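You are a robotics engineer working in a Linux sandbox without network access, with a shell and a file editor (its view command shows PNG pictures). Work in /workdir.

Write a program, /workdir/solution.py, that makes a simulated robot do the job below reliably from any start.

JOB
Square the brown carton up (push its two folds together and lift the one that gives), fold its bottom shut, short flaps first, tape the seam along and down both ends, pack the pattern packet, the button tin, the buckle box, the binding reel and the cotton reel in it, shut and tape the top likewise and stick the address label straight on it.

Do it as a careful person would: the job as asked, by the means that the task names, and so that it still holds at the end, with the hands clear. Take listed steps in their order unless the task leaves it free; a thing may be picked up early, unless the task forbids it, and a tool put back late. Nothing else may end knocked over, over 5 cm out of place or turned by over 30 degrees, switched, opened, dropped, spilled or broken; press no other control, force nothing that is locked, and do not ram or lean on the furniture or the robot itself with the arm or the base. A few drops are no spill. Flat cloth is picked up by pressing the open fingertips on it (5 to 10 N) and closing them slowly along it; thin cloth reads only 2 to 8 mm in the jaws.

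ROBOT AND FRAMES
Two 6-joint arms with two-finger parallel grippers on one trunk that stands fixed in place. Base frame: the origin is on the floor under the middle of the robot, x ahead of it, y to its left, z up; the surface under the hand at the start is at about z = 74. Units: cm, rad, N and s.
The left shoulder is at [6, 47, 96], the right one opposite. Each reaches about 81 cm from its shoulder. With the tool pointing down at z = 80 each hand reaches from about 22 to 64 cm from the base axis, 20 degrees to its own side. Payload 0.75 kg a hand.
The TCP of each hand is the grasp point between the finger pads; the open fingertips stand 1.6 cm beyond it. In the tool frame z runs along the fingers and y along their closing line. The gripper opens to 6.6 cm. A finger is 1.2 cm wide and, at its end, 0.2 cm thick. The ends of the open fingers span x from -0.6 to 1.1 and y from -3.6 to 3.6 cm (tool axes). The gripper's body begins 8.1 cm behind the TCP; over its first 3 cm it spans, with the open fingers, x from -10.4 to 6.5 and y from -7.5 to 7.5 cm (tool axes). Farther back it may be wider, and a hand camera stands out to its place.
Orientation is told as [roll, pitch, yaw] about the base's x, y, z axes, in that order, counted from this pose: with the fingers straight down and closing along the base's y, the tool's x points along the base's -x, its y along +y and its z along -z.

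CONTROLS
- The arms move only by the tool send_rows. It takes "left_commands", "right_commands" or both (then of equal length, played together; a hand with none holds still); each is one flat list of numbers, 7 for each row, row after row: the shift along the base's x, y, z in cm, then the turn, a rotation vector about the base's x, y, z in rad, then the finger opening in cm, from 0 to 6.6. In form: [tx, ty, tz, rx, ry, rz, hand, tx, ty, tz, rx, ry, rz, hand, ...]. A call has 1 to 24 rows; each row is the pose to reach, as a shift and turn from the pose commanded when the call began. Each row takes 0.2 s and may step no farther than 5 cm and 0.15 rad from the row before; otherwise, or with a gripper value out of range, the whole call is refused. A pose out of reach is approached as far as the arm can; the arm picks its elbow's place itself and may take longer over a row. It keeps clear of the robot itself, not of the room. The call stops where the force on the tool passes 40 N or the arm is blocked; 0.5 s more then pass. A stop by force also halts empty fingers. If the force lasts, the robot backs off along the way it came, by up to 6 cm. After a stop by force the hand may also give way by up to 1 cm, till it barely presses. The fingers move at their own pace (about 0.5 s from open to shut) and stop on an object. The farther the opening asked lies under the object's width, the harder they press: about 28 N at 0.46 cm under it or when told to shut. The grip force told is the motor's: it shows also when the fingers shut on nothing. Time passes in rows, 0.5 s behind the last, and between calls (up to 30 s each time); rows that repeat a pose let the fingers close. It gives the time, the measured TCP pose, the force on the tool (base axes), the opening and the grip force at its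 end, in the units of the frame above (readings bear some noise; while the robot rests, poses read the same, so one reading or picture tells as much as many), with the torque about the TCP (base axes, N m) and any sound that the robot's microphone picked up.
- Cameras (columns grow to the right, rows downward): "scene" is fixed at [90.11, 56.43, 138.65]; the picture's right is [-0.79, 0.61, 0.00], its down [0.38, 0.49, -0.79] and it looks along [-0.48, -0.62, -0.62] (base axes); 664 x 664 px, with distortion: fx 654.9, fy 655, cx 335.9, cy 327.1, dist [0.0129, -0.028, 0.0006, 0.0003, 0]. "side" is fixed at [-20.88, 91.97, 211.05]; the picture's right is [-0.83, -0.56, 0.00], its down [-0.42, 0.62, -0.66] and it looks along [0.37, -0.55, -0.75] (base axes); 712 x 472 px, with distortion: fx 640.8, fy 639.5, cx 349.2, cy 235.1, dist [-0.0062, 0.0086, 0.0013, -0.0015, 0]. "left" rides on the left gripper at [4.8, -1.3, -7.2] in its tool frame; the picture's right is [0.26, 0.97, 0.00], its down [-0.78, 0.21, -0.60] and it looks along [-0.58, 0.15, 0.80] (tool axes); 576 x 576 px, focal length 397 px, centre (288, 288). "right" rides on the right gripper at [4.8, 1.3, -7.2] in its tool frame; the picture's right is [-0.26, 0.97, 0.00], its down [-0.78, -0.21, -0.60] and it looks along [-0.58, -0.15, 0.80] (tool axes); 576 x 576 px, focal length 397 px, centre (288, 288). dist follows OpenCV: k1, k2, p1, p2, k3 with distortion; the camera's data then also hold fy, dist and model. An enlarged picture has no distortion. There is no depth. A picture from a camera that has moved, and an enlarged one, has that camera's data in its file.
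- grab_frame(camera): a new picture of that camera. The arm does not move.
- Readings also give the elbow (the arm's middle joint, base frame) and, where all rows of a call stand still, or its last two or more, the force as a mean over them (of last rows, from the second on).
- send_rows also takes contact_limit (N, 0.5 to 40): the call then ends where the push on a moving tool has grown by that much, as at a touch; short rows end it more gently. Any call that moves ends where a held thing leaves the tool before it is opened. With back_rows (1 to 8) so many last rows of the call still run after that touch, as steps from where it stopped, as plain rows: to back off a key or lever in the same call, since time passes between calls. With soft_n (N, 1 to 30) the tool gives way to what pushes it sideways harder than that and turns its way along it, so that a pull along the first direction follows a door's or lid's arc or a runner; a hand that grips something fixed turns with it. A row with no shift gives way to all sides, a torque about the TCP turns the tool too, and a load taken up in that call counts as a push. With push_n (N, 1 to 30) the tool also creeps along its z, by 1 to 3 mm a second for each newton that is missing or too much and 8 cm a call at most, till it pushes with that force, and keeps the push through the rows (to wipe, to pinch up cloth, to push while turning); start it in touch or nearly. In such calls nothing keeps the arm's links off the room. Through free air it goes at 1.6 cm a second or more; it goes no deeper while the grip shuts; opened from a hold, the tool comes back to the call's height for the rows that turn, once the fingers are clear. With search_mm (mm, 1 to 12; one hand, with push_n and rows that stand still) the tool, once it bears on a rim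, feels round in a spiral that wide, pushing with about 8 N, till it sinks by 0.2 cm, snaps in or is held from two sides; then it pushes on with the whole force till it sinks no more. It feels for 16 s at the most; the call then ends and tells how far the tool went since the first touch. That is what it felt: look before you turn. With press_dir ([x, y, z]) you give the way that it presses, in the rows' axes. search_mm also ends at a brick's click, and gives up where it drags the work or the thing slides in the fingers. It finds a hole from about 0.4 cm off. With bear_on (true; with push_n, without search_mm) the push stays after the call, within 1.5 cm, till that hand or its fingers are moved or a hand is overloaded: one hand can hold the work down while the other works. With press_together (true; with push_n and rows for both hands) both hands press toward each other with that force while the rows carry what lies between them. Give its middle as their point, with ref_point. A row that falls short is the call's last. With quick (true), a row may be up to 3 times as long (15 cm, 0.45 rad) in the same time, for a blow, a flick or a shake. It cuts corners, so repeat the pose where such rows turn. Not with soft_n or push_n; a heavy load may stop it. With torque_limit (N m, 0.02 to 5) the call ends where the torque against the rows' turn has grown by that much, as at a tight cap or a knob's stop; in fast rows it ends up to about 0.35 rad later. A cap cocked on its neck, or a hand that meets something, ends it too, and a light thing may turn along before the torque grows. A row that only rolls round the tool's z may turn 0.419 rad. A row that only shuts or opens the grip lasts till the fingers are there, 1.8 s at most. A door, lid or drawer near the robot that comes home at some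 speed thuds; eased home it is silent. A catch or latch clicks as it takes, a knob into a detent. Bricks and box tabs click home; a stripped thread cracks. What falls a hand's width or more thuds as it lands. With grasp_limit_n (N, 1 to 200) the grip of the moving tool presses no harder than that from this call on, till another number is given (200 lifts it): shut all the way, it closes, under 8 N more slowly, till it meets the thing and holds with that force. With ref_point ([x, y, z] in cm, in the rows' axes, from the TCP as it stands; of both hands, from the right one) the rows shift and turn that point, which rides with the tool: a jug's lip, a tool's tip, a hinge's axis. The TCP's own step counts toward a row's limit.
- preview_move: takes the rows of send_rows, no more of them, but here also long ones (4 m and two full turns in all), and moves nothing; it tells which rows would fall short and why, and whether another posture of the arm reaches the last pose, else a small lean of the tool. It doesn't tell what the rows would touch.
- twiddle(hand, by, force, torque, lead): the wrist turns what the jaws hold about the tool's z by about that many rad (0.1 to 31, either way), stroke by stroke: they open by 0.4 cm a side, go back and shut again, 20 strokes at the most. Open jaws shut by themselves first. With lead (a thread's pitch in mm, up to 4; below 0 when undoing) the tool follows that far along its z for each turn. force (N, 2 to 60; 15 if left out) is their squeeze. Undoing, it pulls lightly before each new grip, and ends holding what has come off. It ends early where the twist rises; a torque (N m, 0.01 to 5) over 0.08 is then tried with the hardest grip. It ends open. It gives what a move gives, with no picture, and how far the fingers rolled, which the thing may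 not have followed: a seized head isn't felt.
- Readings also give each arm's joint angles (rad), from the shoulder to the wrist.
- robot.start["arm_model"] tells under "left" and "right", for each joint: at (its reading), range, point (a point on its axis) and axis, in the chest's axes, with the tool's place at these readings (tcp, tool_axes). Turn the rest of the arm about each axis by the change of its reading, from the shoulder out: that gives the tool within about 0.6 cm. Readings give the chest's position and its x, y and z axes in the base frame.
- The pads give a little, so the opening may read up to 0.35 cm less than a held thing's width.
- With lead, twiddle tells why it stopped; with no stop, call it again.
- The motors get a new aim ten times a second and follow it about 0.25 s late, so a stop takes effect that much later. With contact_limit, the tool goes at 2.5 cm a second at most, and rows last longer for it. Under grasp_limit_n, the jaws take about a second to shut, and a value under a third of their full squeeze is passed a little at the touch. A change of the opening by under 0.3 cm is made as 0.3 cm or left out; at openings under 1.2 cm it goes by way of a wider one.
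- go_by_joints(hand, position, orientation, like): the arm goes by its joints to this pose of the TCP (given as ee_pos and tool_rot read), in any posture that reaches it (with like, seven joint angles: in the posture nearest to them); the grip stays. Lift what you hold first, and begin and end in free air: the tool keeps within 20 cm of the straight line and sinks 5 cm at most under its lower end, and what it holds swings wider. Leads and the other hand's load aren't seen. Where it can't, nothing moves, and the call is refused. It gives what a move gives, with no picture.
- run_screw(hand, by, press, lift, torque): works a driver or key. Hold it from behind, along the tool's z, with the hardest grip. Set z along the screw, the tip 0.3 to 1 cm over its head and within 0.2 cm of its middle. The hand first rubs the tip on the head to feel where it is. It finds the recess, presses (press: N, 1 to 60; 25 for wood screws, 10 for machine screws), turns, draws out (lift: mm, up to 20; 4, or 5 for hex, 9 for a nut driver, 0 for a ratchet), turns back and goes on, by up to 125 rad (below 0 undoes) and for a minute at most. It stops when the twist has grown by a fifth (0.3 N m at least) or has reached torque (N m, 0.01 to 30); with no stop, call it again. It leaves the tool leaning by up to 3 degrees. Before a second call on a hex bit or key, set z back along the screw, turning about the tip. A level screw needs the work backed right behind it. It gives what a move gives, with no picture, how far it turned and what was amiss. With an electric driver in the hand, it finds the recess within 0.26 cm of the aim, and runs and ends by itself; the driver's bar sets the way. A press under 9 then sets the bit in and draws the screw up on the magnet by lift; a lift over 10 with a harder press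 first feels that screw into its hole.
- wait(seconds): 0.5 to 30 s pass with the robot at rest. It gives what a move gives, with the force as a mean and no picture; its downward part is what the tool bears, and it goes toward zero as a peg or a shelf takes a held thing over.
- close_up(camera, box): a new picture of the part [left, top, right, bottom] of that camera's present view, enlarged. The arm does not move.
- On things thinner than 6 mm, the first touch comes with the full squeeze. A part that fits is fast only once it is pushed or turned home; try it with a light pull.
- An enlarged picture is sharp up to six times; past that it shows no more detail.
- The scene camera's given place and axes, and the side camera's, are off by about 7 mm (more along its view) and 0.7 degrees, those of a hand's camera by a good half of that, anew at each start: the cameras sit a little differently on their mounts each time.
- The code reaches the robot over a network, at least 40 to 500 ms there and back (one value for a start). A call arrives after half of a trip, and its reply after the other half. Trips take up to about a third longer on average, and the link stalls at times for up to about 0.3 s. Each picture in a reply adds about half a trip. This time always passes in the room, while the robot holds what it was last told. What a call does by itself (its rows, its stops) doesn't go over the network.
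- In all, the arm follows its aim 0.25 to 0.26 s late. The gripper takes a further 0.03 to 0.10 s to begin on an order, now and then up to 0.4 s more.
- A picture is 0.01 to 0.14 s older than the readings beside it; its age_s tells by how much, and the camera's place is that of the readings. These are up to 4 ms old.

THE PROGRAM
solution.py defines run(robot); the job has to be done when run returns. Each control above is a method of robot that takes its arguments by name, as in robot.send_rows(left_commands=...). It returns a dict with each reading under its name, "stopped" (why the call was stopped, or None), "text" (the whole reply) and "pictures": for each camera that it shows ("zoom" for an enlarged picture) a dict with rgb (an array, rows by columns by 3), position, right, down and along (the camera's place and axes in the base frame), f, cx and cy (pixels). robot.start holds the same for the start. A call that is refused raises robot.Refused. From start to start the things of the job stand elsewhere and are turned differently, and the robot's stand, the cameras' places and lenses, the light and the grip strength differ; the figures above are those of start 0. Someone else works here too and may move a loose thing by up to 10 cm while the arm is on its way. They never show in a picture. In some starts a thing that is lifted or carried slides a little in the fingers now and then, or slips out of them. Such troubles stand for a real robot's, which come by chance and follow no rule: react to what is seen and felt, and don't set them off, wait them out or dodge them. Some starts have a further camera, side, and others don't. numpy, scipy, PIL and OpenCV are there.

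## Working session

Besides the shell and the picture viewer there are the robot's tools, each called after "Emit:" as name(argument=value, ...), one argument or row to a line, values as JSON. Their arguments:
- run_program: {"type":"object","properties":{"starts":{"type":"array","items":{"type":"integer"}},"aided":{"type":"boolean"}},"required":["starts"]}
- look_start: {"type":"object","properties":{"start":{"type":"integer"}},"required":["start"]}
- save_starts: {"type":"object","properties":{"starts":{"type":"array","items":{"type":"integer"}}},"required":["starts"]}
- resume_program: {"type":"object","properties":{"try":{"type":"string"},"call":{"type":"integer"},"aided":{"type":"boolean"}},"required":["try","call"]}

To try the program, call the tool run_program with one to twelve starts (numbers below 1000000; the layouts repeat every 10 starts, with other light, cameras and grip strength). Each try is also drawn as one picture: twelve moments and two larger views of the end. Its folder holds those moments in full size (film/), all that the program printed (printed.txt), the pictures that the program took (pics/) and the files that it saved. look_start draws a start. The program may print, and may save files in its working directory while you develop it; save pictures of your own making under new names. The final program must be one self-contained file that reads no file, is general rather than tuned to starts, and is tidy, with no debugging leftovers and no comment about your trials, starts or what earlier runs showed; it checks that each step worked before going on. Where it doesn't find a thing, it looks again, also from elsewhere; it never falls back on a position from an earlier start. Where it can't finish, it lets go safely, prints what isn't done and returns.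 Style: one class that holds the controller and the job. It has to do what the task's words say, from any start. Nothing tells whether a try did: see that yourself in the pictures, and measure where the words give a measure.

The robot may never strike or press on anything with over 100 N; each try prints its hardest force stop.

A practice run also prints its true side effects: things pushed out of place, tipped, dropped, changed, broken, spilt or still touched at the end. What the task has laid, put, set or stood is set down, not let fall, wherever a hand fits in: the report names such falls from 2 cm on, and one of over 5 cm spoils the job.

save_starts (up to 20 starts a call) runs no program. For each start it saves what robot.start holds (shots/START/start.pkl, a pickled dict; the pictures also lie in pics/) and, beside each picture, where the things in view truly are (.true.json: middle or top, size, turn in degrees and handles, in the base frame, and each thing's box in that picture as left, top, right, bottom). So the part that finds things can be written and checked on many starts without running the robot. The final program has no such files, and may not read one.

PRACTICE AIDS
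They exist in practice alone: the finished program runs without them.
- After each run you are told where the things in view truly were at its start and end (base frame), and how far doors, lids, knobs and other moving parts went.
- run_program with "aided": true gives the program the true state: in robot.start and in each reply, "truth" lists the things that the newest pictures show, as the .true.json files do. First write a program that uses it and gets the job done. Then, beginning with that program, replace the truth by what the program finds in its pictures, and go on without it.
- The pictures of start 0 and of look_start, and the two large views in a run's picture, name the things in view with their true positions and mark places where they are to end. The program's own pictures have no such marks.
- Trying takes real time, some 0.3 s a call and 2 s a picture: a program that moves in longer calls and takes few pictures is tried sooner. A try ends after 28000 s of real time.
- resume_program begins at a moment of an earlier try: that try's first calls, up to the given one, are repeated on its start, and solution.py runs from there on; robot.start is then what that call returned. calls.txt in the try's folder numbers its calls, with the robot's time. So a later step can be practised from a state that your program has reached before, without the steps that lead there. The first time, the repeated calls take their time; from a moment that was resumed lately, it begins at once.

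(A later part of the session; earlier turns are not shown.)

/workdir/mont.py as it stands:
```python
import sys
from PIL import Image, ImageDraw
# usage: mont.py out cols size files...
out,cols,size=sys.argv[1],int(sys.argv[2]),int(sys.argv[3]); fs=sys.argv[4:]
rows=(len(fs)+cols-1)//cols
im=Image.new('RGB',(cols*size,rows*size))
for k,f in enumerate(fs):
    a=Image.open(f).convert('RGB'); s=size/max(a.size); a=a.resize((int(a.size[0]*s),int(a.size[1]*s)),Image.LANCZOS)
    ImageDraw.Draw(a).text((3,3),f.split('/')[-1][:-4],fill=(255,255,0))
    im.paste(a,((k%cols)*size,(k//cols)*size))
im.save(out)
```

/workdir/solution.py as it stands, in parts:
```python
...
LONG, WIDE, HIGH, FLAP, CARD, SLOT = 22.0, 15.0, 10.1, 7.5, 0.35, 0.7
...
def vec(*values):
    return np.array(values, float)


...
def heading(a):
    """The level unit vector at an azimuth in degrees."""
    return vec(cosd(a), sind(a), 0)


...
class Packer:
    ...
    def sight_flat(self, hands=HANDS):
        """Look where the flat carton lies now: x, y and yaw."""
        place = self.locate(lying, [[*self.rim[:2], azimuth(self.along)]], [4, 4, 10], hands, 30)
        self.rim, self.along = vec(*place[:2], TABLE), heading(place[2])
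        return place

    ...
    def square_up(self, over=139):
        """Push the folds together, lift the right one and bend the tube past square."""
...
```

Emit:
run_program(
  starts=[1032,1036,1039],
  aided=true,
)

```text
start 1032: the program ran to its end; ended at 133 s after 59 calls; force stops 0; side effects: none; picture: runs/083_start1032/film.png
truly, at the start (base frame, cm): pattern packet middle [55.6, 39.4, 75.9], turned -146.0 degrees; brown carton inside top [29.4, 9.4, 81.8], turned -79.0 degrees; button tin middle [54.8, 49.6, 76.1], turned -150.0 degrees; buckle box middle [47.1, 45.0, 76.0], turned -158.0 degrees; binding reel middle [50.5, 57.0, 76.0], turned -150.0 degrees; cotton reel middle [42.7, 52.4, 77.4], turned -150.0 degrees; address label middle [42.4, -40.0, 82.4], turned -95.0 degrees; brown carton front bottom flap middle [25.1, 8.5, 74.2], turned to 0.0 degrees (shut 90.0, open 0.0); brown carton left bottom flap middle [24.8, 12.1, 74.8], turned to 0.0 degrees (shut 90.0, open 0.0); brown carton left wall middle [33.1, 13.7, 74.8], turned to 2.0 degrees (shut 90.0, open 0.0); brown carton back bottom flap middle [28.0, -6.2, 75.1], turned to 0.0 degrees (shut 90.0, open 0.0); brown carton back wall middle [36.7, -4.4, 75.1], turned to 178.0 degrees (shut 90.0, open 0.0); brown carton left top flap middle [41.5, 15.3, 74.8], turned to 0.0 degrees (shut 90.0, open 0.0); brown carton front top flap middle [42.5, 12.0, 74.2], turned to 0.0 degrees (shut 90.0, open 0.0); brown carton back top flap middle [45.4, -2.7, 75.1], turned to 0.0 degrees (shut 90.0, open 0.0); goods board middle [50.2, 48.7, 74.4], turned -150.0 degrees
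truly, at the end (base frame, cm): brown carton middle [38.5, 12.9, 74.2], turned -87.0 degrees; pattern packet middle [55.6, 39.4, 75.9], turned -146.0 degrees; brown carton inside top [34.0, 12.6, 81.8], turned -87.0 degrees; button tin middle [54.8, 49.6, 76.1], turned -150.0 degrees; buckle box middle [47.1, 45.0, 76.0], turned -158.0 degrees; binding reel middle [50.5, 57.0, 76.0], turned -150.0 degrees; cotton reel middle [42.7, 52.4, 77.4], turned -150.0 degrees; address label middle [42.4, -40.0, 82.4], turned -95.0 degrees; label feeder middle [45.0, -40.2, 78.6], turned -95.0 degrees; goods board middle [50.2, 48.7, 74.4], turned -150.0 degrees; packing tool board middle [40.5, -33.0, 74.4], turned -95.0 degrees; red tape gun middle [40.8, -26.8, 77.8], turned 5.0 degrees
truly, parts that move: brown carton front bottom flap turns from 90 (shut) to 0 (open) degrees: 0 at the start, 0 to 0 on the way, 0 at the end; brown carton left bottom flap turns from 90 (shut) to 0 (open) degrees: 0 at the start, 0 to 0 on the way, 0 at the end; brown carton left wall turns from 90 (shut) to 0 (open) degrees: 2 at the start, 2 to 2 on the way, 2 at the end; brown carton back bottom flap turns from 90 (shut) to 0 (open) degrees: 0 at the start, 0 to 0 on the way, 0 at the end; brown carton back wall turns from 90 (shut) to 0 (open) degrees: 178 at the start, 178 to 178 on the way, 178 at the end; brown carton left top flap turns from 90 (shut) to 0 (open) degrees: 0 at the start, 0 to 0 on the way, 0 at the end; brown carton front top flap turns from 90 (shut) to 0 (open) degrees: 0 at the start, 0 to 0 on the way, 0 at the end; brown carton back top flap turns from 90 (shut) to 0 (open) degrees: 0 at the start, 0 to 0 on the way, 0 at the end
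fixed cameras: ['scene']
Stopped: the carton is not as it should be. Not done: square the carton up; fold the bottom shut; tape the bottom; turn the carton over; pack the goods; shut the top; tape the top; stick the label on.

start 1036: the program ran to its end; ended at 936 s after 508 calls; force stops 0; side effects: none; picture: runs/083_start1036/film.png
truly, at the start (base frame, cm): brown carton middle [45.3, 10.4, 74.2], turned -87.0 degrees; pattern packet middle [59.3, 35.2, 75.9], turned -84.0 degrees; brown carton inside top [40.8, 10.2, 81.8], turned -87.0 degrees; button tin middle [50.0, 39.4, 76.1], turned -88.0 degrees; buckle box middle [50.3, 30.4, 76.0], turned -96.0 degrees; binding reel middle [41.4, 39.1, 76.0], turned -88.0 degrees; cotton reel middle [41.7, 30.1, 77.4], turned -88.0 degrees; address label middle [54.8, -41.4, 82.4], turned -86.0 degrees; brown carton back bottom flap middle [37.2, -5.1, 75.1], turned to 0.0 degrees (shut 90.0, open 0.0); brown carton front bottom flap middle [36.4, 9.9, 74.2], turned to 0.0 degrees (shut 90.0, open 0.0); brown carton left bottom flap middle [36.6, 13.4, 74.8], turned to 0.0 degrees (shut 90.0, open 0.0); brown carton back wall middle [46.1, -4.6, 75.1], turned to 178.0 degrees (shut 90.0, open 0.0); brown carton left wall middle [45.1, 13.9, 74.8], turned to 2.0 degrees (shut 90.0, open 0.0); brown carton back top flap middle [55.0, -4.1, 75.1], turned to 0.0 degrees (shut 90.0, open 0.0); goods board middle [48.5, 34.8, 74.4], turned -88.0 degrees; brown carton front top flap middle [54.1, 10.9, 74.2], turned to 0.0 degrees (shut 90.0, open 0.0)
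truly, at the end (base frame, cm): brown carton middle [43.9, 0.1, 79.2], turned -31.0 degrees; pattern packet middle [38.0, -5.5, 75.7], turned -30.0 degrees; button tin middle [41.3, -7.4, 77.9], turned -73.0 degrees; buckle box middle [35.8, -4.1, 77.8], turned -30.0 degrees; binding reel middle [40.8, -7.4, 80.2], turned -73.0 degrees; cotton reel middle [45.9, -10.0, 77.2], turned 1.0 degrees; address label middle [38.3, -9.9, 84.5], turned -121.0 degrees; goods board middle [48.5, 34.8, 74.4], turned -88.0 degrees; label feeder middle [57.4, -41.2, 78.6], turned -86.0 degrees; packing tool board middle [51.9, -34.7, 74.4], turned -86.0 degrees
truly, parts that move: brown carton back bottom flap turns from 90 (shut) to 0 (open) degrees: 0 at the start, -6.1 to 90.3 on the way, 90 at the end; brown carton front bottom flap turns from 90 (shut) to 0 (open) degrees: 0 at the start, -1.4 to 90.3 on the way, 90 at the end; brown carton left bottom flap turns from 90 (shut) to 0 (open) degrees: 0 at the start, 0 to 128.1 on the way, 89.7 at the end; brown carton back wall turns from 90 (shut) to 0 (open) degrees: 178 at the start, 45 to 178 on the way, 91.2 at the end; brown carton left wall turns from 90 (shut) to 0 (open) degrees: 2 at the start, 2 to 135 on the way, 88.8 at the end; brown carton back top flap turns from 90 (shut) to 0 (open) degrees: 0 at the start, -38 to 90.4 on the way, 90.3 at the end; brown carton front top flap turns from 90 (shut) to 0 (open) degrees: 0 at the start, -38.4 to 90.3 on the way, 90.2 at the end; brown carton left top flap turns from 90 (shut) to 0 (open) degrees: 0 at the start, 0 to 128.7 on the way, 90 at the end
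fixed cameras: ['scene']
The carton is packed, taped and labelled.

start 1039: the program ran to its end; ended at 120 s after 55 calls; force stops 0; side effects: none; picture: runs/083_start1039/film.png
truly, at the start (base frame, cm): brown carton middle [39.8, -5.5, 74.2], turned -107.0 degrees; pattern packet middle [45.8, 25.9, 75.9], turned 138.0 degrees; brown carton inside top [35.5, -4.3, 81.8], turned -107.0 degrees; button tin middle [55.6, 29.1, 76.1], turned 134.0 degrees; buckle box middle [49.3, 35.6, 76.0], turned 126.0 degrees; binding reel middle [61.7, 35.1, 76.0], turned 134.0 degrees; cotton reel middle [55.5, 41.5, 77.4], turned 134.0 degrees; address label middle [46.0, -55.3, 82.4], turned -91.0 degrees; brown carton left bottom flap middle [32.7, 0.3, 74.8], turned to 0.0 degrees (shut 90.0, open 0.0); brown carton left wall middle [40.8, -2.2, 74.8], turned to 2.0 degrees (shut 90.0, open 0.0); brown carton front bottom flap middle [31.3, -3.0, 74.2], turned to 0.0 degrees (shut 90.0, open 0.0); brown carton back bottom flap middle [27.0, -17.3, 75.1], turned to 0.0 degrees (shut 90.0, open 0.0); brown carton back wall middle [35.5, -19.9, 75.1], turned to 178.0 degrees (shut 90.0, open 0.0); brown carton left top flap middle [48.9, -4.6, 74.8], turned to 0.0 degrees (shut 90.0, open 0.0); brown carton front top flap middle [48.3, -8.1, 74.2], turned to 0.0 degrees (shut 90.0, open 0.0); brown carton back top flap middle [44.0, -22.5, 75.1], turned to 0.0 degrees (shut 90.0, open 0.0)
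truly, at the end (base frame, cm): brown carton middle [39.2, -3.8, 74.2], turned -95.0 degrees; pattern packet middle [45.8, 25.9, 75.9], turned 138.0 degrees; brown carton inside top [34.8, -3.4, 81.8], turned -95.0 degrees; button tin middle [55.6, 29.1, 76.1], turned 134.0 degrees; buckle box middle [49.3, 35.6, 76.0], turned 126.0 degrees; binding reel middle [61.7, 35.1, 76.0], turned 134.0 degrees; cotton reel middle [55.5, 41.5, 77.4], turned 134.0 degrees; address label middle [46.0, -55.3, 82.4], turned -91.0 degrees; label feeder middle [48.6, -55.3, 78.6], turned -91.0 degrees; red tape gun middle [43.4, -42.2, 77.8], turned 9.0 degrees; packing tool board middle [43.6, -48.4, 74.4], turned -91.0 degrees; goods board middle [53.6, 33.4, 74.4], turned 134.0 degrees
truly, parts that move: brown carton left bottom flap turns from 90 (shut) to 0 (open) degrees: 0 at the start, 0 to 0 on the way, 0 at the end; brown carton left wall turns from 90 (shut) to 0 (open) degrees: 2 at the start, 2 to 2 on the way, 2 at the end; brown carton front bottom flap turns from 90 (shut) to 0 (open) degrees: 0 at the start, 0 to 0 on the way, 0 at the end; brown carton back bottom flap turns from 90 (shut) to 0 (open) degrees: 0 at the start, 0 to 0 on the way, 0 at the end; brown carton back wall turns from 90 (shut) to 0 (open) degrees: 178 at the start, 178 to 178 on the way, 178 at the end; brown carton left top flap turns from 90 (shut) to 0 (open) degrees: 0 at the start, 0 to 0 on the way, 0 at the end; brown carton front top flap turns from 90 (shut) to 0 (open) degrees: 0 at the start, 0 to 0 on the way, 0 at the end; brown carton back top flap turns from 90 (shut) to 0 (open) degrees: 0 at the start, 0 to 0 on the way, 0 at the end
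fixed cameras: ['scene']
Stopped: the carton is not as it should be. Not done: square the carton up; fold the bottom shut; tape the bottom; turn the carton over; pack the goods; shut the top; tape the top; stick the label on.
```

```bash
cd /workdir; cp old/final082.py solution.py; sed -n 850,888p solution.py; sed -n 920,1010p solution.py; grep -n "is not as it should be" solution.py; for s in 1032 1039; do ls runs/083_start$s/pics | grep png | tr '\n' ' '; tail -22 runs/083_start$s/calls.txt | tr '\n' ';'; echo; done; ls *.py *.sh
```

```text
            region &= (spots < (LONG / 2, WIDE / 2)).all(axis=2) == in_carton
            region &= (GRID[..., 1] - self.rim[1]) * MIRROR[hand] < LONG / 2 + 3
        return region & (self.free < 7) if sought.signs is PALE and not in_carton else region

    def find(self, sought, hand, around, reach=35, ruled_out=(), in_carton=False):
        """Roughly where a thing lies and how it is turned, from the fixed cameras and, failing those, a hand's."""
        views = [self.view(camera, around, reach) for camera in self.fixed]
        region = self.region(sought, hand, around, reach, in_carton)
        for spot in ruled_out:
            region &= np.linalg.norm(GRID - spot, axis=2) > 4
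        for tries, q in enumerate(self.varied(self.outlooks(hand, around, 30, 45), 5) + [None]):
            place, shown = search(views, sought, region)
            if shown > max(0.4 - 0.1 * tries, 0.15):
                return place
            if q is not None:
                self.swing(**{hand: forward(hand, q)})
                views.append(self.view(hand))
        raise LookupError(f"the {sought.name} is not to be seen")

    def close_in(self, sought, hand, place, approach, cameras=()):
        """Bring a hand up to a thing until its camera shows it where it is expected; gives x, y, yaw and height."""
        height, misses = sought.shape.__defaults__, []
        least = max(6, 1.1 * np.ptp(sought.shape(0, 0, 0)[0], axis=0).max())
        for _ in range(6):
            approach(*place[:3])
            around, bumped = vec(*place[:2], sought.height), self.reply["stopped"]
            views = [self.view(camera, around) for camera in (hand, *cameras)]
            x, against, length = match(views, sought.masks, sought.shape,
                                       [[*place[:3], *height]], [3, 3, 15, 0.3], (1.2, 4, 12))
            if bumped or against > 0.25 or length < least:
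                self.park(hand)
                misses.append(place[:2])
                place = self.find(sought, hand, around, 25, misses[1:])
            elif np.linalg.norm((x - [*place[:3], 0]) * (1, 1, 0.1, 0)) > 2:
                place = x
            else:
                return x
        raise LookupError(f"the {sought.name} cannot be made out from close by")

            self.adopt(hand)
            for view in series[hand]:
                view = carried(moved(view, self.mount[hand]), *forward(hand, view.joints + self.offset[hand]))
                maps.append(overhead(view, (view.light > 0.6) | card_masks(view)[0], TABLE + 0.5))
        free = (np.nansum(maps, axis=0) > 0.35 * np.isfinite(maps).sum(axis=0)) | (GRID[..., 0] < 32)
        free = cleaned(~cleaned(~free), 6)
        self.free = (distances(~free) - distances(free)) * STEP
        self.rim, self.along = vec(*carton[:2], TABLE), heading(carton[2])

    def clearance(self, points):
        """How far places on the table are from what lies on it beside the carton."""
        return mapped(self.free, points) - STEP / 2

    def locate(self, shape, guesses, spread, hands=(), reach=22):
        """Fit a shape of the carton to new pictures; the hands named go and look too if those leave a doubt."""
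        middle = np.mean(shape(*guesses[0]), axis=(0, 1))
        views = [self.view(camera, middle, reach) for camera in self.fixed]
        looks = [(hand, q) for hand in hands for q in self.varied(self.outlooks(hand, middle, 34, 46), 2)]
        for tries, (hand, q) in enumerate(looks + [(None, None)]):
            x, against, length = match(views, card_masks, shape, guesses, spread, (2.5, 6, 14))
            if against < 0.13 + 0.02 * tries and length > 25:
                return x
            if hand:
                self.swing(**{hand: forward(hand, q)})
                views.append(self.view(hand))
                self.park(hand)
        raise RuntimeError("the carton is not as it should be")

    def sight(self, flaps=None, hands=(), slack=2.0):
        """Look where the standing carton is now; its upper flaps are about as told: far, left, near, right."""
        guess = [*self.rim[:2], azimuth(self.along), self.shear, *(self.flaps if flaps is None else flaps)]
        x = self.locate(standing(self.rim[2]), [guess], [slack, slack, 4 * slack, 5 * slack, 10, 10, 10, 10], hands)
        self.place(vec(*x[:2], self.rim[2]), x[2], x[3], x[4:])

    def place(self, rim, yaw, shear, flaps):
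        """Keep in mind where the carton stands, and keep the hands' ways clear of it."""
        self.rim, self.along, self.shear, self.flaps = rim, heading(yaw), shear, vec(*flaps)
        lean = np.maximum(-sind(self.flaps), 0).reshape(2, 2).max(axis=0) * FLAP
        self.blocks["carton"] = (rim, self.along, LONG / 2 + lean[1] + abs(cosd(shear)) * WIDE / 2, WIDE / 2 + lean[0],
                                 rim[2] + FLAP * cosd(self.flaps).max())

    # ---------------------------------------------------------------- squaring the carton

    @staticmethod
    def leaning(inward, lean, cube_inward=True):
        """Tool axes: fingers down, their tips leaning toward `inward`, closing across that direction."""
        z = inward * sind(lean) - UP * cosd(lean)
        return tool_axes(z, np.cross(inward, UP) * (1 if cube_inward else -1))

    def sight_flat(self, hands=HANDS):
        """Look where the flat carton lies now: x, y and yaw."""
        place = self.locate(lying, [[*self.rim[:2], azimuth(self.along)]], [4, 4, 10], hands, 30)
        self.rim, self.along = vec(*place[:2], TABLE), heading(place[2])
        return place

    def crowding(self, place):
        """How badly the flat carton lies at a place: near the boards or the gun's roll, or awkwardly for an arm."""
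        def beside(*spots):
            """Points given by how far they are along the carton and to either side of its middle line."""
            points = np.array([(a, side * b, 0) for a, b in spots for side in (-1, 1)])
            return vec(*place[:2], TABLE) + points @ turn(UP, place[2]).T

        left, right = LONG / 2, -LONG / 2 - WIDE
        edges = self.clearance(beside(*((a, b) for a in (left, right) for b in (4, 8, 12.5))))
        tips = self.clearance(beside((left + 2.3, 2.8), (right - 2.5, 2.8)))
        roll = np.linalg.norm(beside((right - 6.1, 1.5), (right - 6.1, 4.5))[:, :2]
                              - self.gun[:2] - (turn(UP, self.gun[2]) @ ROLL)[:2], axis=1)
        levers = vec(*((place[:2] - SHOULDER[h][:2]) @ heading(place[2] - 90)[:2] for h in HANDS))
        lacks = [(4, 0.8 - edges), (1.2, 1.4 - tips), (1.5, ROLL_RADIUS + 1.3 - roll.min()),
                 (0.06, levers - 39), (0.03, 28 - levers), (0.4, 38 - place[0])]
        return sum(weight * (np.maximum(lack, 0) ** 2).sum() for weight, lack in lacks)

    def make_room(self):
        """Slide the flat carton to where a hand fits in beside each fold and both arms can push well."""
        self.gun = self.find(TAPE_GUN, "right", vec(42, -36, TABLE))
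        steps = np.array([(x, y, 3 * yaw) for x in (-0.4, 0, 0.4) for y in (-0.4, 0, 0.4) for yaw in (-0.4, 0, 0.4)])
        for tries in range(3, -1, -1):
            place = better = self.sight_flat()
            while True:
                nearby = min(better + steps, key=lambda x: self.crowding(x) + 0.01 * np.abs(x - better).sum())
                if self.crowding(nearby) >= self.crowding(better) - 0.03:
                    break
                better = nearby
            if self.crowding(place) - self.crowding(better) < 1 or not tries:
                return
            self.drag(place, place + (better - place) * 1.2)
            self.rim, self.along = vec(*better[:2], TABLE), heading(better[2])

    def drag(self, start, end):
        """Slide the flat carton from one place to another with the fingertips of both hands on top of it."""
        def touch(place, height, press=0.0, pull=0.0):
946:        raise RuntimeError("the carton is not as it should be")
000_left.png 000_right.png 000_scene.png 000_side.png 002_zoom.png 003_zoom.png 008_left.png 010_left.png 013_left.png 017_left.png 020_left.png 023_left.png 025_left.png 031_right.png 034_right.png 036_right.png 039_right.png 041_right.png 044_right.png 047_right.png 049_zoom.png 051_zoom.png 053_right.png 057_right.png 058_zoom.png 067_zoom.png 070_zoom.png 38 85.0 s close_up;39 87.3 s send_rows;40 87.5 s grab_frame;41 93.5 s send_rows;42 94.6 s send_rows;43 94.9 s grab_frame;44 95.7 s close_up;45 101.9 s send_rows;46 104.8 s send_rows;47 106.5 s send_rows;48 109.5 s send_rows;49 111.0 s send_rows;50 114.7 s send_rows;51 115.0 s close_up;52 119.1 s send_rows;53 119.4 s close_up;54 120.7 s send_rows;55 122.5 s send_rows;56 126.1 s send_rows;57 127.6 s send_rows;58 129.4 s send_rows;59 132.8 s send_rows;
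000_left.png 000_right.png 000_scene.png 000_side.png 002_zoom.png 003_zoom.png 007_left.png 009_left.png 013_left.png 015_left.png 018_left.png 020_left.png 023_left.png 028_right.png 031_right.png 033_right.png 036_right.png 038_right.png 041_right.png 043_right.png 046_zoom.png 048_zoom.png 050_right.png 051_zoom.png 059_zoom.png 061_zoom.png 34 74.4 s send_rows;35 74.6 s grab_frame;36 78.7 s send_rows;37 84.8 s close_up;38 85.4 s close_up;39 87.6 s send_rows;40 87.8 s grab_frame;41 88.3 s close_up;42 92.8 s send_rows;43 94.3 s send_rows;44 96.2 s send_rows;45 97.5 s send_rows;46 101.5 s send_rows;47 101.7 s close_up;48 105.8 s send_rows;49 106.0 s close_up;50 107.7 s send_rows;51 109.4 s send_rows;52 112.7 s send_rows;53 114.2 s send_rows;54 116.0 s send_rows;55 119.5 s send_rows;
base.py
dry.py
dry2.py
drymore.py
ed.py
exp.py
fake.py
fin.py
final.py
fit2.py
fit3.py
fit4.py
fitk.py
geo.py
kin.py
last.sh
lastn.sh
lastz.sh
lg.sh
lib.py
mk.sh
mkkeys.py
mont.py
pf.py
reach.py
solution.py
t1.py
t10.py
t11.py
t12.py
t13.py
t14.py
t15.py
t16.py
t17.py
t18.py
t18b.py
t19.py
t2.py
t20.py
t21.py
t22.py
t23.py
t24.py
t25.py
t26.py
t27.py
t28.py
t29.py
t3.py
t30.py
t31.py
t32.py
t33.py
t34.py
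t35.py
t36.py
t37.py
t38.py
t39.py
t4.py
t40.py
t41.py
t42.py
t43.py
t44.py
t45.py
t46.py
t47.py
t48.py
t49.py
t5.py
t50.py
t51.py
t52.py
t53.py
t54.py
t55.py
t56.py
t57.py
t58.py
t59.py
t6.py
t60.py
t61.py
t62.py
t63.py
t64.py
t65.py
t66.py
t67.py
t68.py
t69.py
t7.py
t70.py
t71.py
t72.py
t73.py
t74.py
t75.py
t76.py
t77.py
t78.py
t79.py
t8.py
t9.py
tcam.py
tp.py
tp2.py
tp3.py
tp4.py
vis.py
vp.py
wrap.py
```

```bash
cd /workdir; python3 mont.py v/m4.png 4 400 runs/083_start1032/pics/067_zoom.png runs/083_start1032/pics/070_zoom.png runs/083_start1039/pics/059_zoom.png runs/083_start1039/pics/061_zoom.png; sed -n 1008,1100p solution.py
```

```text
    def drag(self, start, end):
        """Slide the flat carton from one place to another with the fingertips of both hands on top of it."""
        def touch(place, height, press=0.0, pull=0.0):
            hands = []
            for a, side in ((7, 1), (-21, -1)):
                spot, first, last = (vec(*x[:2], TABLE + height) + heading(x[2]) * a for x in (place, start, end))
                force = (last - first) / (np.linalg.norm(last - first) + 0.5) * pull - UP * press
                hands.append((*at_tip(spot, self.leaning(-heading(place[2]) * side, 15), -EDGE), OPEN, force))
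            return hands

        self.swing(**{h: goal[:3] for h, goal in zip(HANDS, touch(start, 7))})
        self.both([touch(start, 1.3)], 1.5)
        self.both([touch(start, 1, 6)]
                  + [touch(start + (end - start) * f, 1, 6, 3) for f in (0.2, 0.4, 0.6, 0.8, 1)], 1.0)
        self.both([touch(end, 1.3), touch(end, 9)])
        self.park(*HANDS)

    def both(self, holds, step=4.0):
        return self.follow(step, left=[h[0] for h in holds], right=[h[1] for h in holds])

    def square_up(self, over=139):
        """Push the folds together, lift the right one and bend the tube past square."""
        def hold(angle, tilt, force, back=0.0):
            """Both hands, with the carton opened by `angle` and its left corner raised by `tilt`."""
            shift = -left * np.interp(angle, [40, 90], [0, drift]) - UP * np.interp(angle, [40, 90], [0, 0.6])
            a = near + shift + LONG * (left * (cosd(tilt) - 1) + UP * sind(tilt)) + left * back
            b = far + shift + WIDE * (left * (1 - cosd(angle - tilt))
                                      + UP * (sind(angle - tilt) - sind(2))) - left * back
            along = unit(b - a) * force
            return ((*at_tip(a, self.leaning(-left, max(22, angle - tilt - 37)), EDGE),
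                     SPREAD, along - UP * 2 * (angle < 15 and force > 0)),
                    (*at_tip(b, self.leaning(left, np.interp(angle, [2, 8, 90, 150], [16, 23, 30, 40])), EDGE),
                     SPREAD, -along))

        def apart():
            return np.linalg.norm(self.tips("left", EDGE) - self.tips("right", EDGE))

        fold, left = self.rim + self.along * LONG / 2, self.along
        spare = self.clearance(fold + np.outer(range(-12, 13, 4), np.cross(left, UP))).min()
        drift = np.clip(fold[1] - 19, np.clip(4 - spare, -4, 0), 11)
        stop, lifter = self.leaning(-left, 22), self.leaning(left, 16)
        near, far = fold + left * 1.9, fold - left * (LONG + WIDE + 2.1)
        self.swing(left=(*at_tip(near + UP * 9, stop, -EDGE), SPREAD),
                   right=(*at_tip(far + UP * 9, lifter, -EDGE), SPREAD))
        if np.linalg.norm(self.sight_flat(())[:2] - (fold - left * LONG / 2)[:2]) > 1:
            return
        self.move(left=at_tip(near + UP * 2, stop, -EDGE), right=at_tip(far + UP * 2, lifter, -EDGE))
        self.settle(*HANDS)
        self.land(left=at_tip(near, stop, -EDGE), right=at_tip(far, lifter, -EDGE))
        table = {h: self.tips(h, -EDGE)[2] for h in HANDS}
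        # The carton only gives if the fingertips' leading edges meet the folds just where their two layers join.
        for hover in ((0.05, 0.48), (0.1, 0.62), (0.0, 0.35)):
            for _ in range(2):
                self.move(**{h: self.shifted(h, UP * (table[h] + dz - self.tips(h, -EDGE)[2]))
                             for h, dz in zip(HANDS, hover)})
            self.move(0.6, right=self.shifted("right", left * (apart() - LONG - WIDE + 1.0)))
            near, far, flat = self.tips("left", EDGE), self.tips("right", EDGE), apart()
            self.both([hold(a, 0, f) for a, f in [(2, 8), (3, 14), (5, 16), (8, 18), (11, 20), (14, 21),
                                                  (17, 21), (20, 18), (23, 16), (26, 14)]], 1.5)
            closer = flat - apart()
            if closer > 0.55:
                break
            self.both([hold(14, 0, 14), hold(5, 0, 12), hold(2, 0, 6), hold(2, 0, 0), hold(2, 0, 0, 0.7)], 1.5)
        if not 0.55 < closer < 3:
            for h in HANDS:
                self.adopt(h)
            self.move(**{h: self.shifted(h, UP * 8) for h in HANDS})
            return
        self.both([hold(a, 0, np.interp(a, [17, 38], [20, 5])) for a in range(29, 42, 3)]
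                  + [hold(a, (a - 42) * 0.66, 3) for a in range(46, 96, 5)])
        self.both([hold(a, (a - 42) * 0.66, 3) for a in np.linspace(96, over, 13)])
        self.both([hold(a, t, 0) for a, t in zip(np.linspace(over, 92, 12), np.linspace((over - 42) * 0.66, 22, 12))])
        p, R = self.aim["right"]
        self.both([(hold(92, t, 0)[0], (p - left * out + UP * out / 2, R)) for t, out in ((20, 2), (17, 5), (14, 8))])
        self.follow(1.0, left=[self.shifted("left", left * 3), self.shifted("left", left * 5 + UP * 3)])

    def square(self):
        """Open the flat carton into a tube and stand that on its top flaps."""
        for _ in range(4):
            self.make_room()
            self.square_up()
            opened = (self.tips("left") - self.rim) @ self.along - LONG / 2 - 4
            self.park(*HANDS)
            guesses = [[*(self.rim + self.along * shift)[:2], azimuth(self.along), shear]
                       for shift, shear in ((opened, 75), (0, 30), (0, 2))]
            x, y, yaw, shear = self.locate(lying, guesses, [4, 4, 10, 15], HANDS, 28)
            self.rim, self.along = vec(x, y, TABLE), heading(yaw)
            if shear > 12:
                break
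        if shear < 50:
            raise RuntimeError("the carton does not stay open")
        # The tube shifts to the left as its flaps are folded, and must not meet a board then.
        swept = block(heading(100) * 2.5, turn(UP, 100), (LONG + 6, WIDE, 0))
```

View /workdir/v/m4.png

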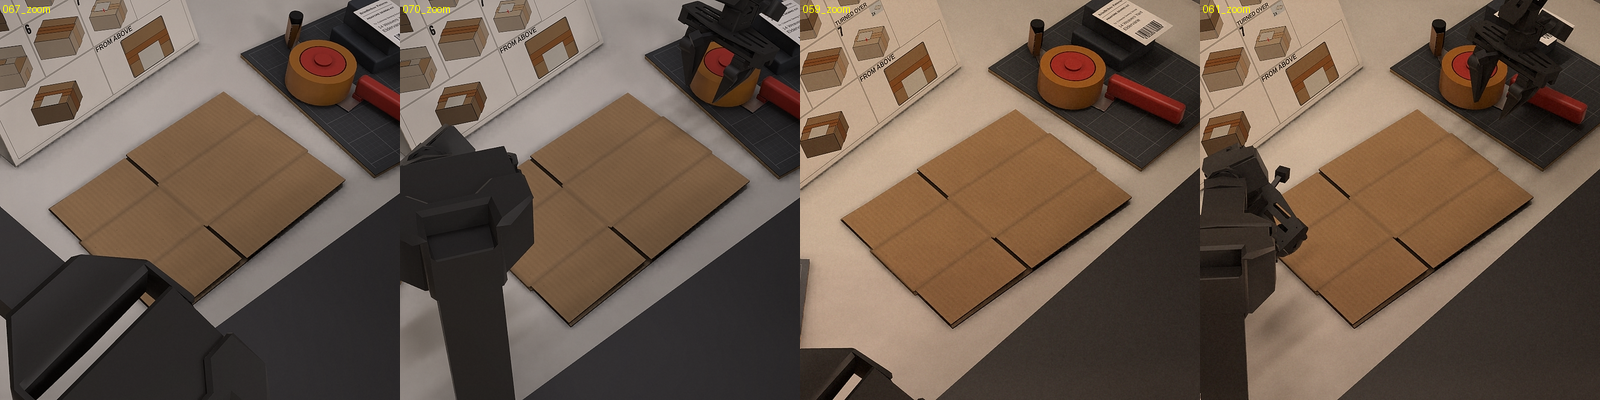

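```bash
cd /workdir; python3 - <<'E'
s=open('old/final082.py').read()
old='''        if np.linalg.norm(self.sight_flat(())[:2] - (fold - left * LONG / 2)[:2]) > 1:
            return
'''
new='''        # The hands may hide too much of the carton to tell whether it has been moved; the push then tells.
        with suppress(RuntimeError):
            if np.linalg.norm(self.sight_flat(())[:2] - (fold - left * LONG / 2)[:2]) > 1:
                return
'''
assert s.count(old)==1
open('solution.py','w').write(s.replace(old,new))
E
diff old/final082.py solution.py
timeout 60 python3 - <<'E'
import numpy as np, solution as S
class Reached(Exception): pass
def trial(look):
    p=object.__new__(S.Packer); p.rim=S.vec(40,5,S.TABLE); p.along=S.heading(90)
    p.clearance=lambda x:np.full(len(x),5.); p.swing=lambda **k:None; p.sight_flat=look
    def move(*a,**k): raise Reached
    p.move=move
    try: p.square_up(); return 'looks again'
    except Reached: return 'goes on'
def hidden(h): raise RuntimeError
print('in place:',trial(lambda h:np.array([40,5,90.])),'| moved:',trial(lambda h:np.array([43,5,90.])),'| hidden:',trial(hidden))
E
tail -3 solution.py; grep -c truth solution.py; cp solution.py old/final084.py
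```

```text
1052,1053c1052,1055
<         if np.linalg.norm(self.sight_flat(())[:2] - (fold - left * LONG / 2)[:2]) > 1:
<             return
---
>         # The hands may hide too much of the carton to tell whether it has been moved; the push then tells.
>         with suppress(RuntimeError):
>             if np.linalg.norm(self.sight_flat(())[:2] - (fold - left * LONG / 2)[:2]) > 1:
>                 return
in place: goes on | moved: looks again | hidden: goes on

def run(robot):
    Packer(robot).work()
0
```

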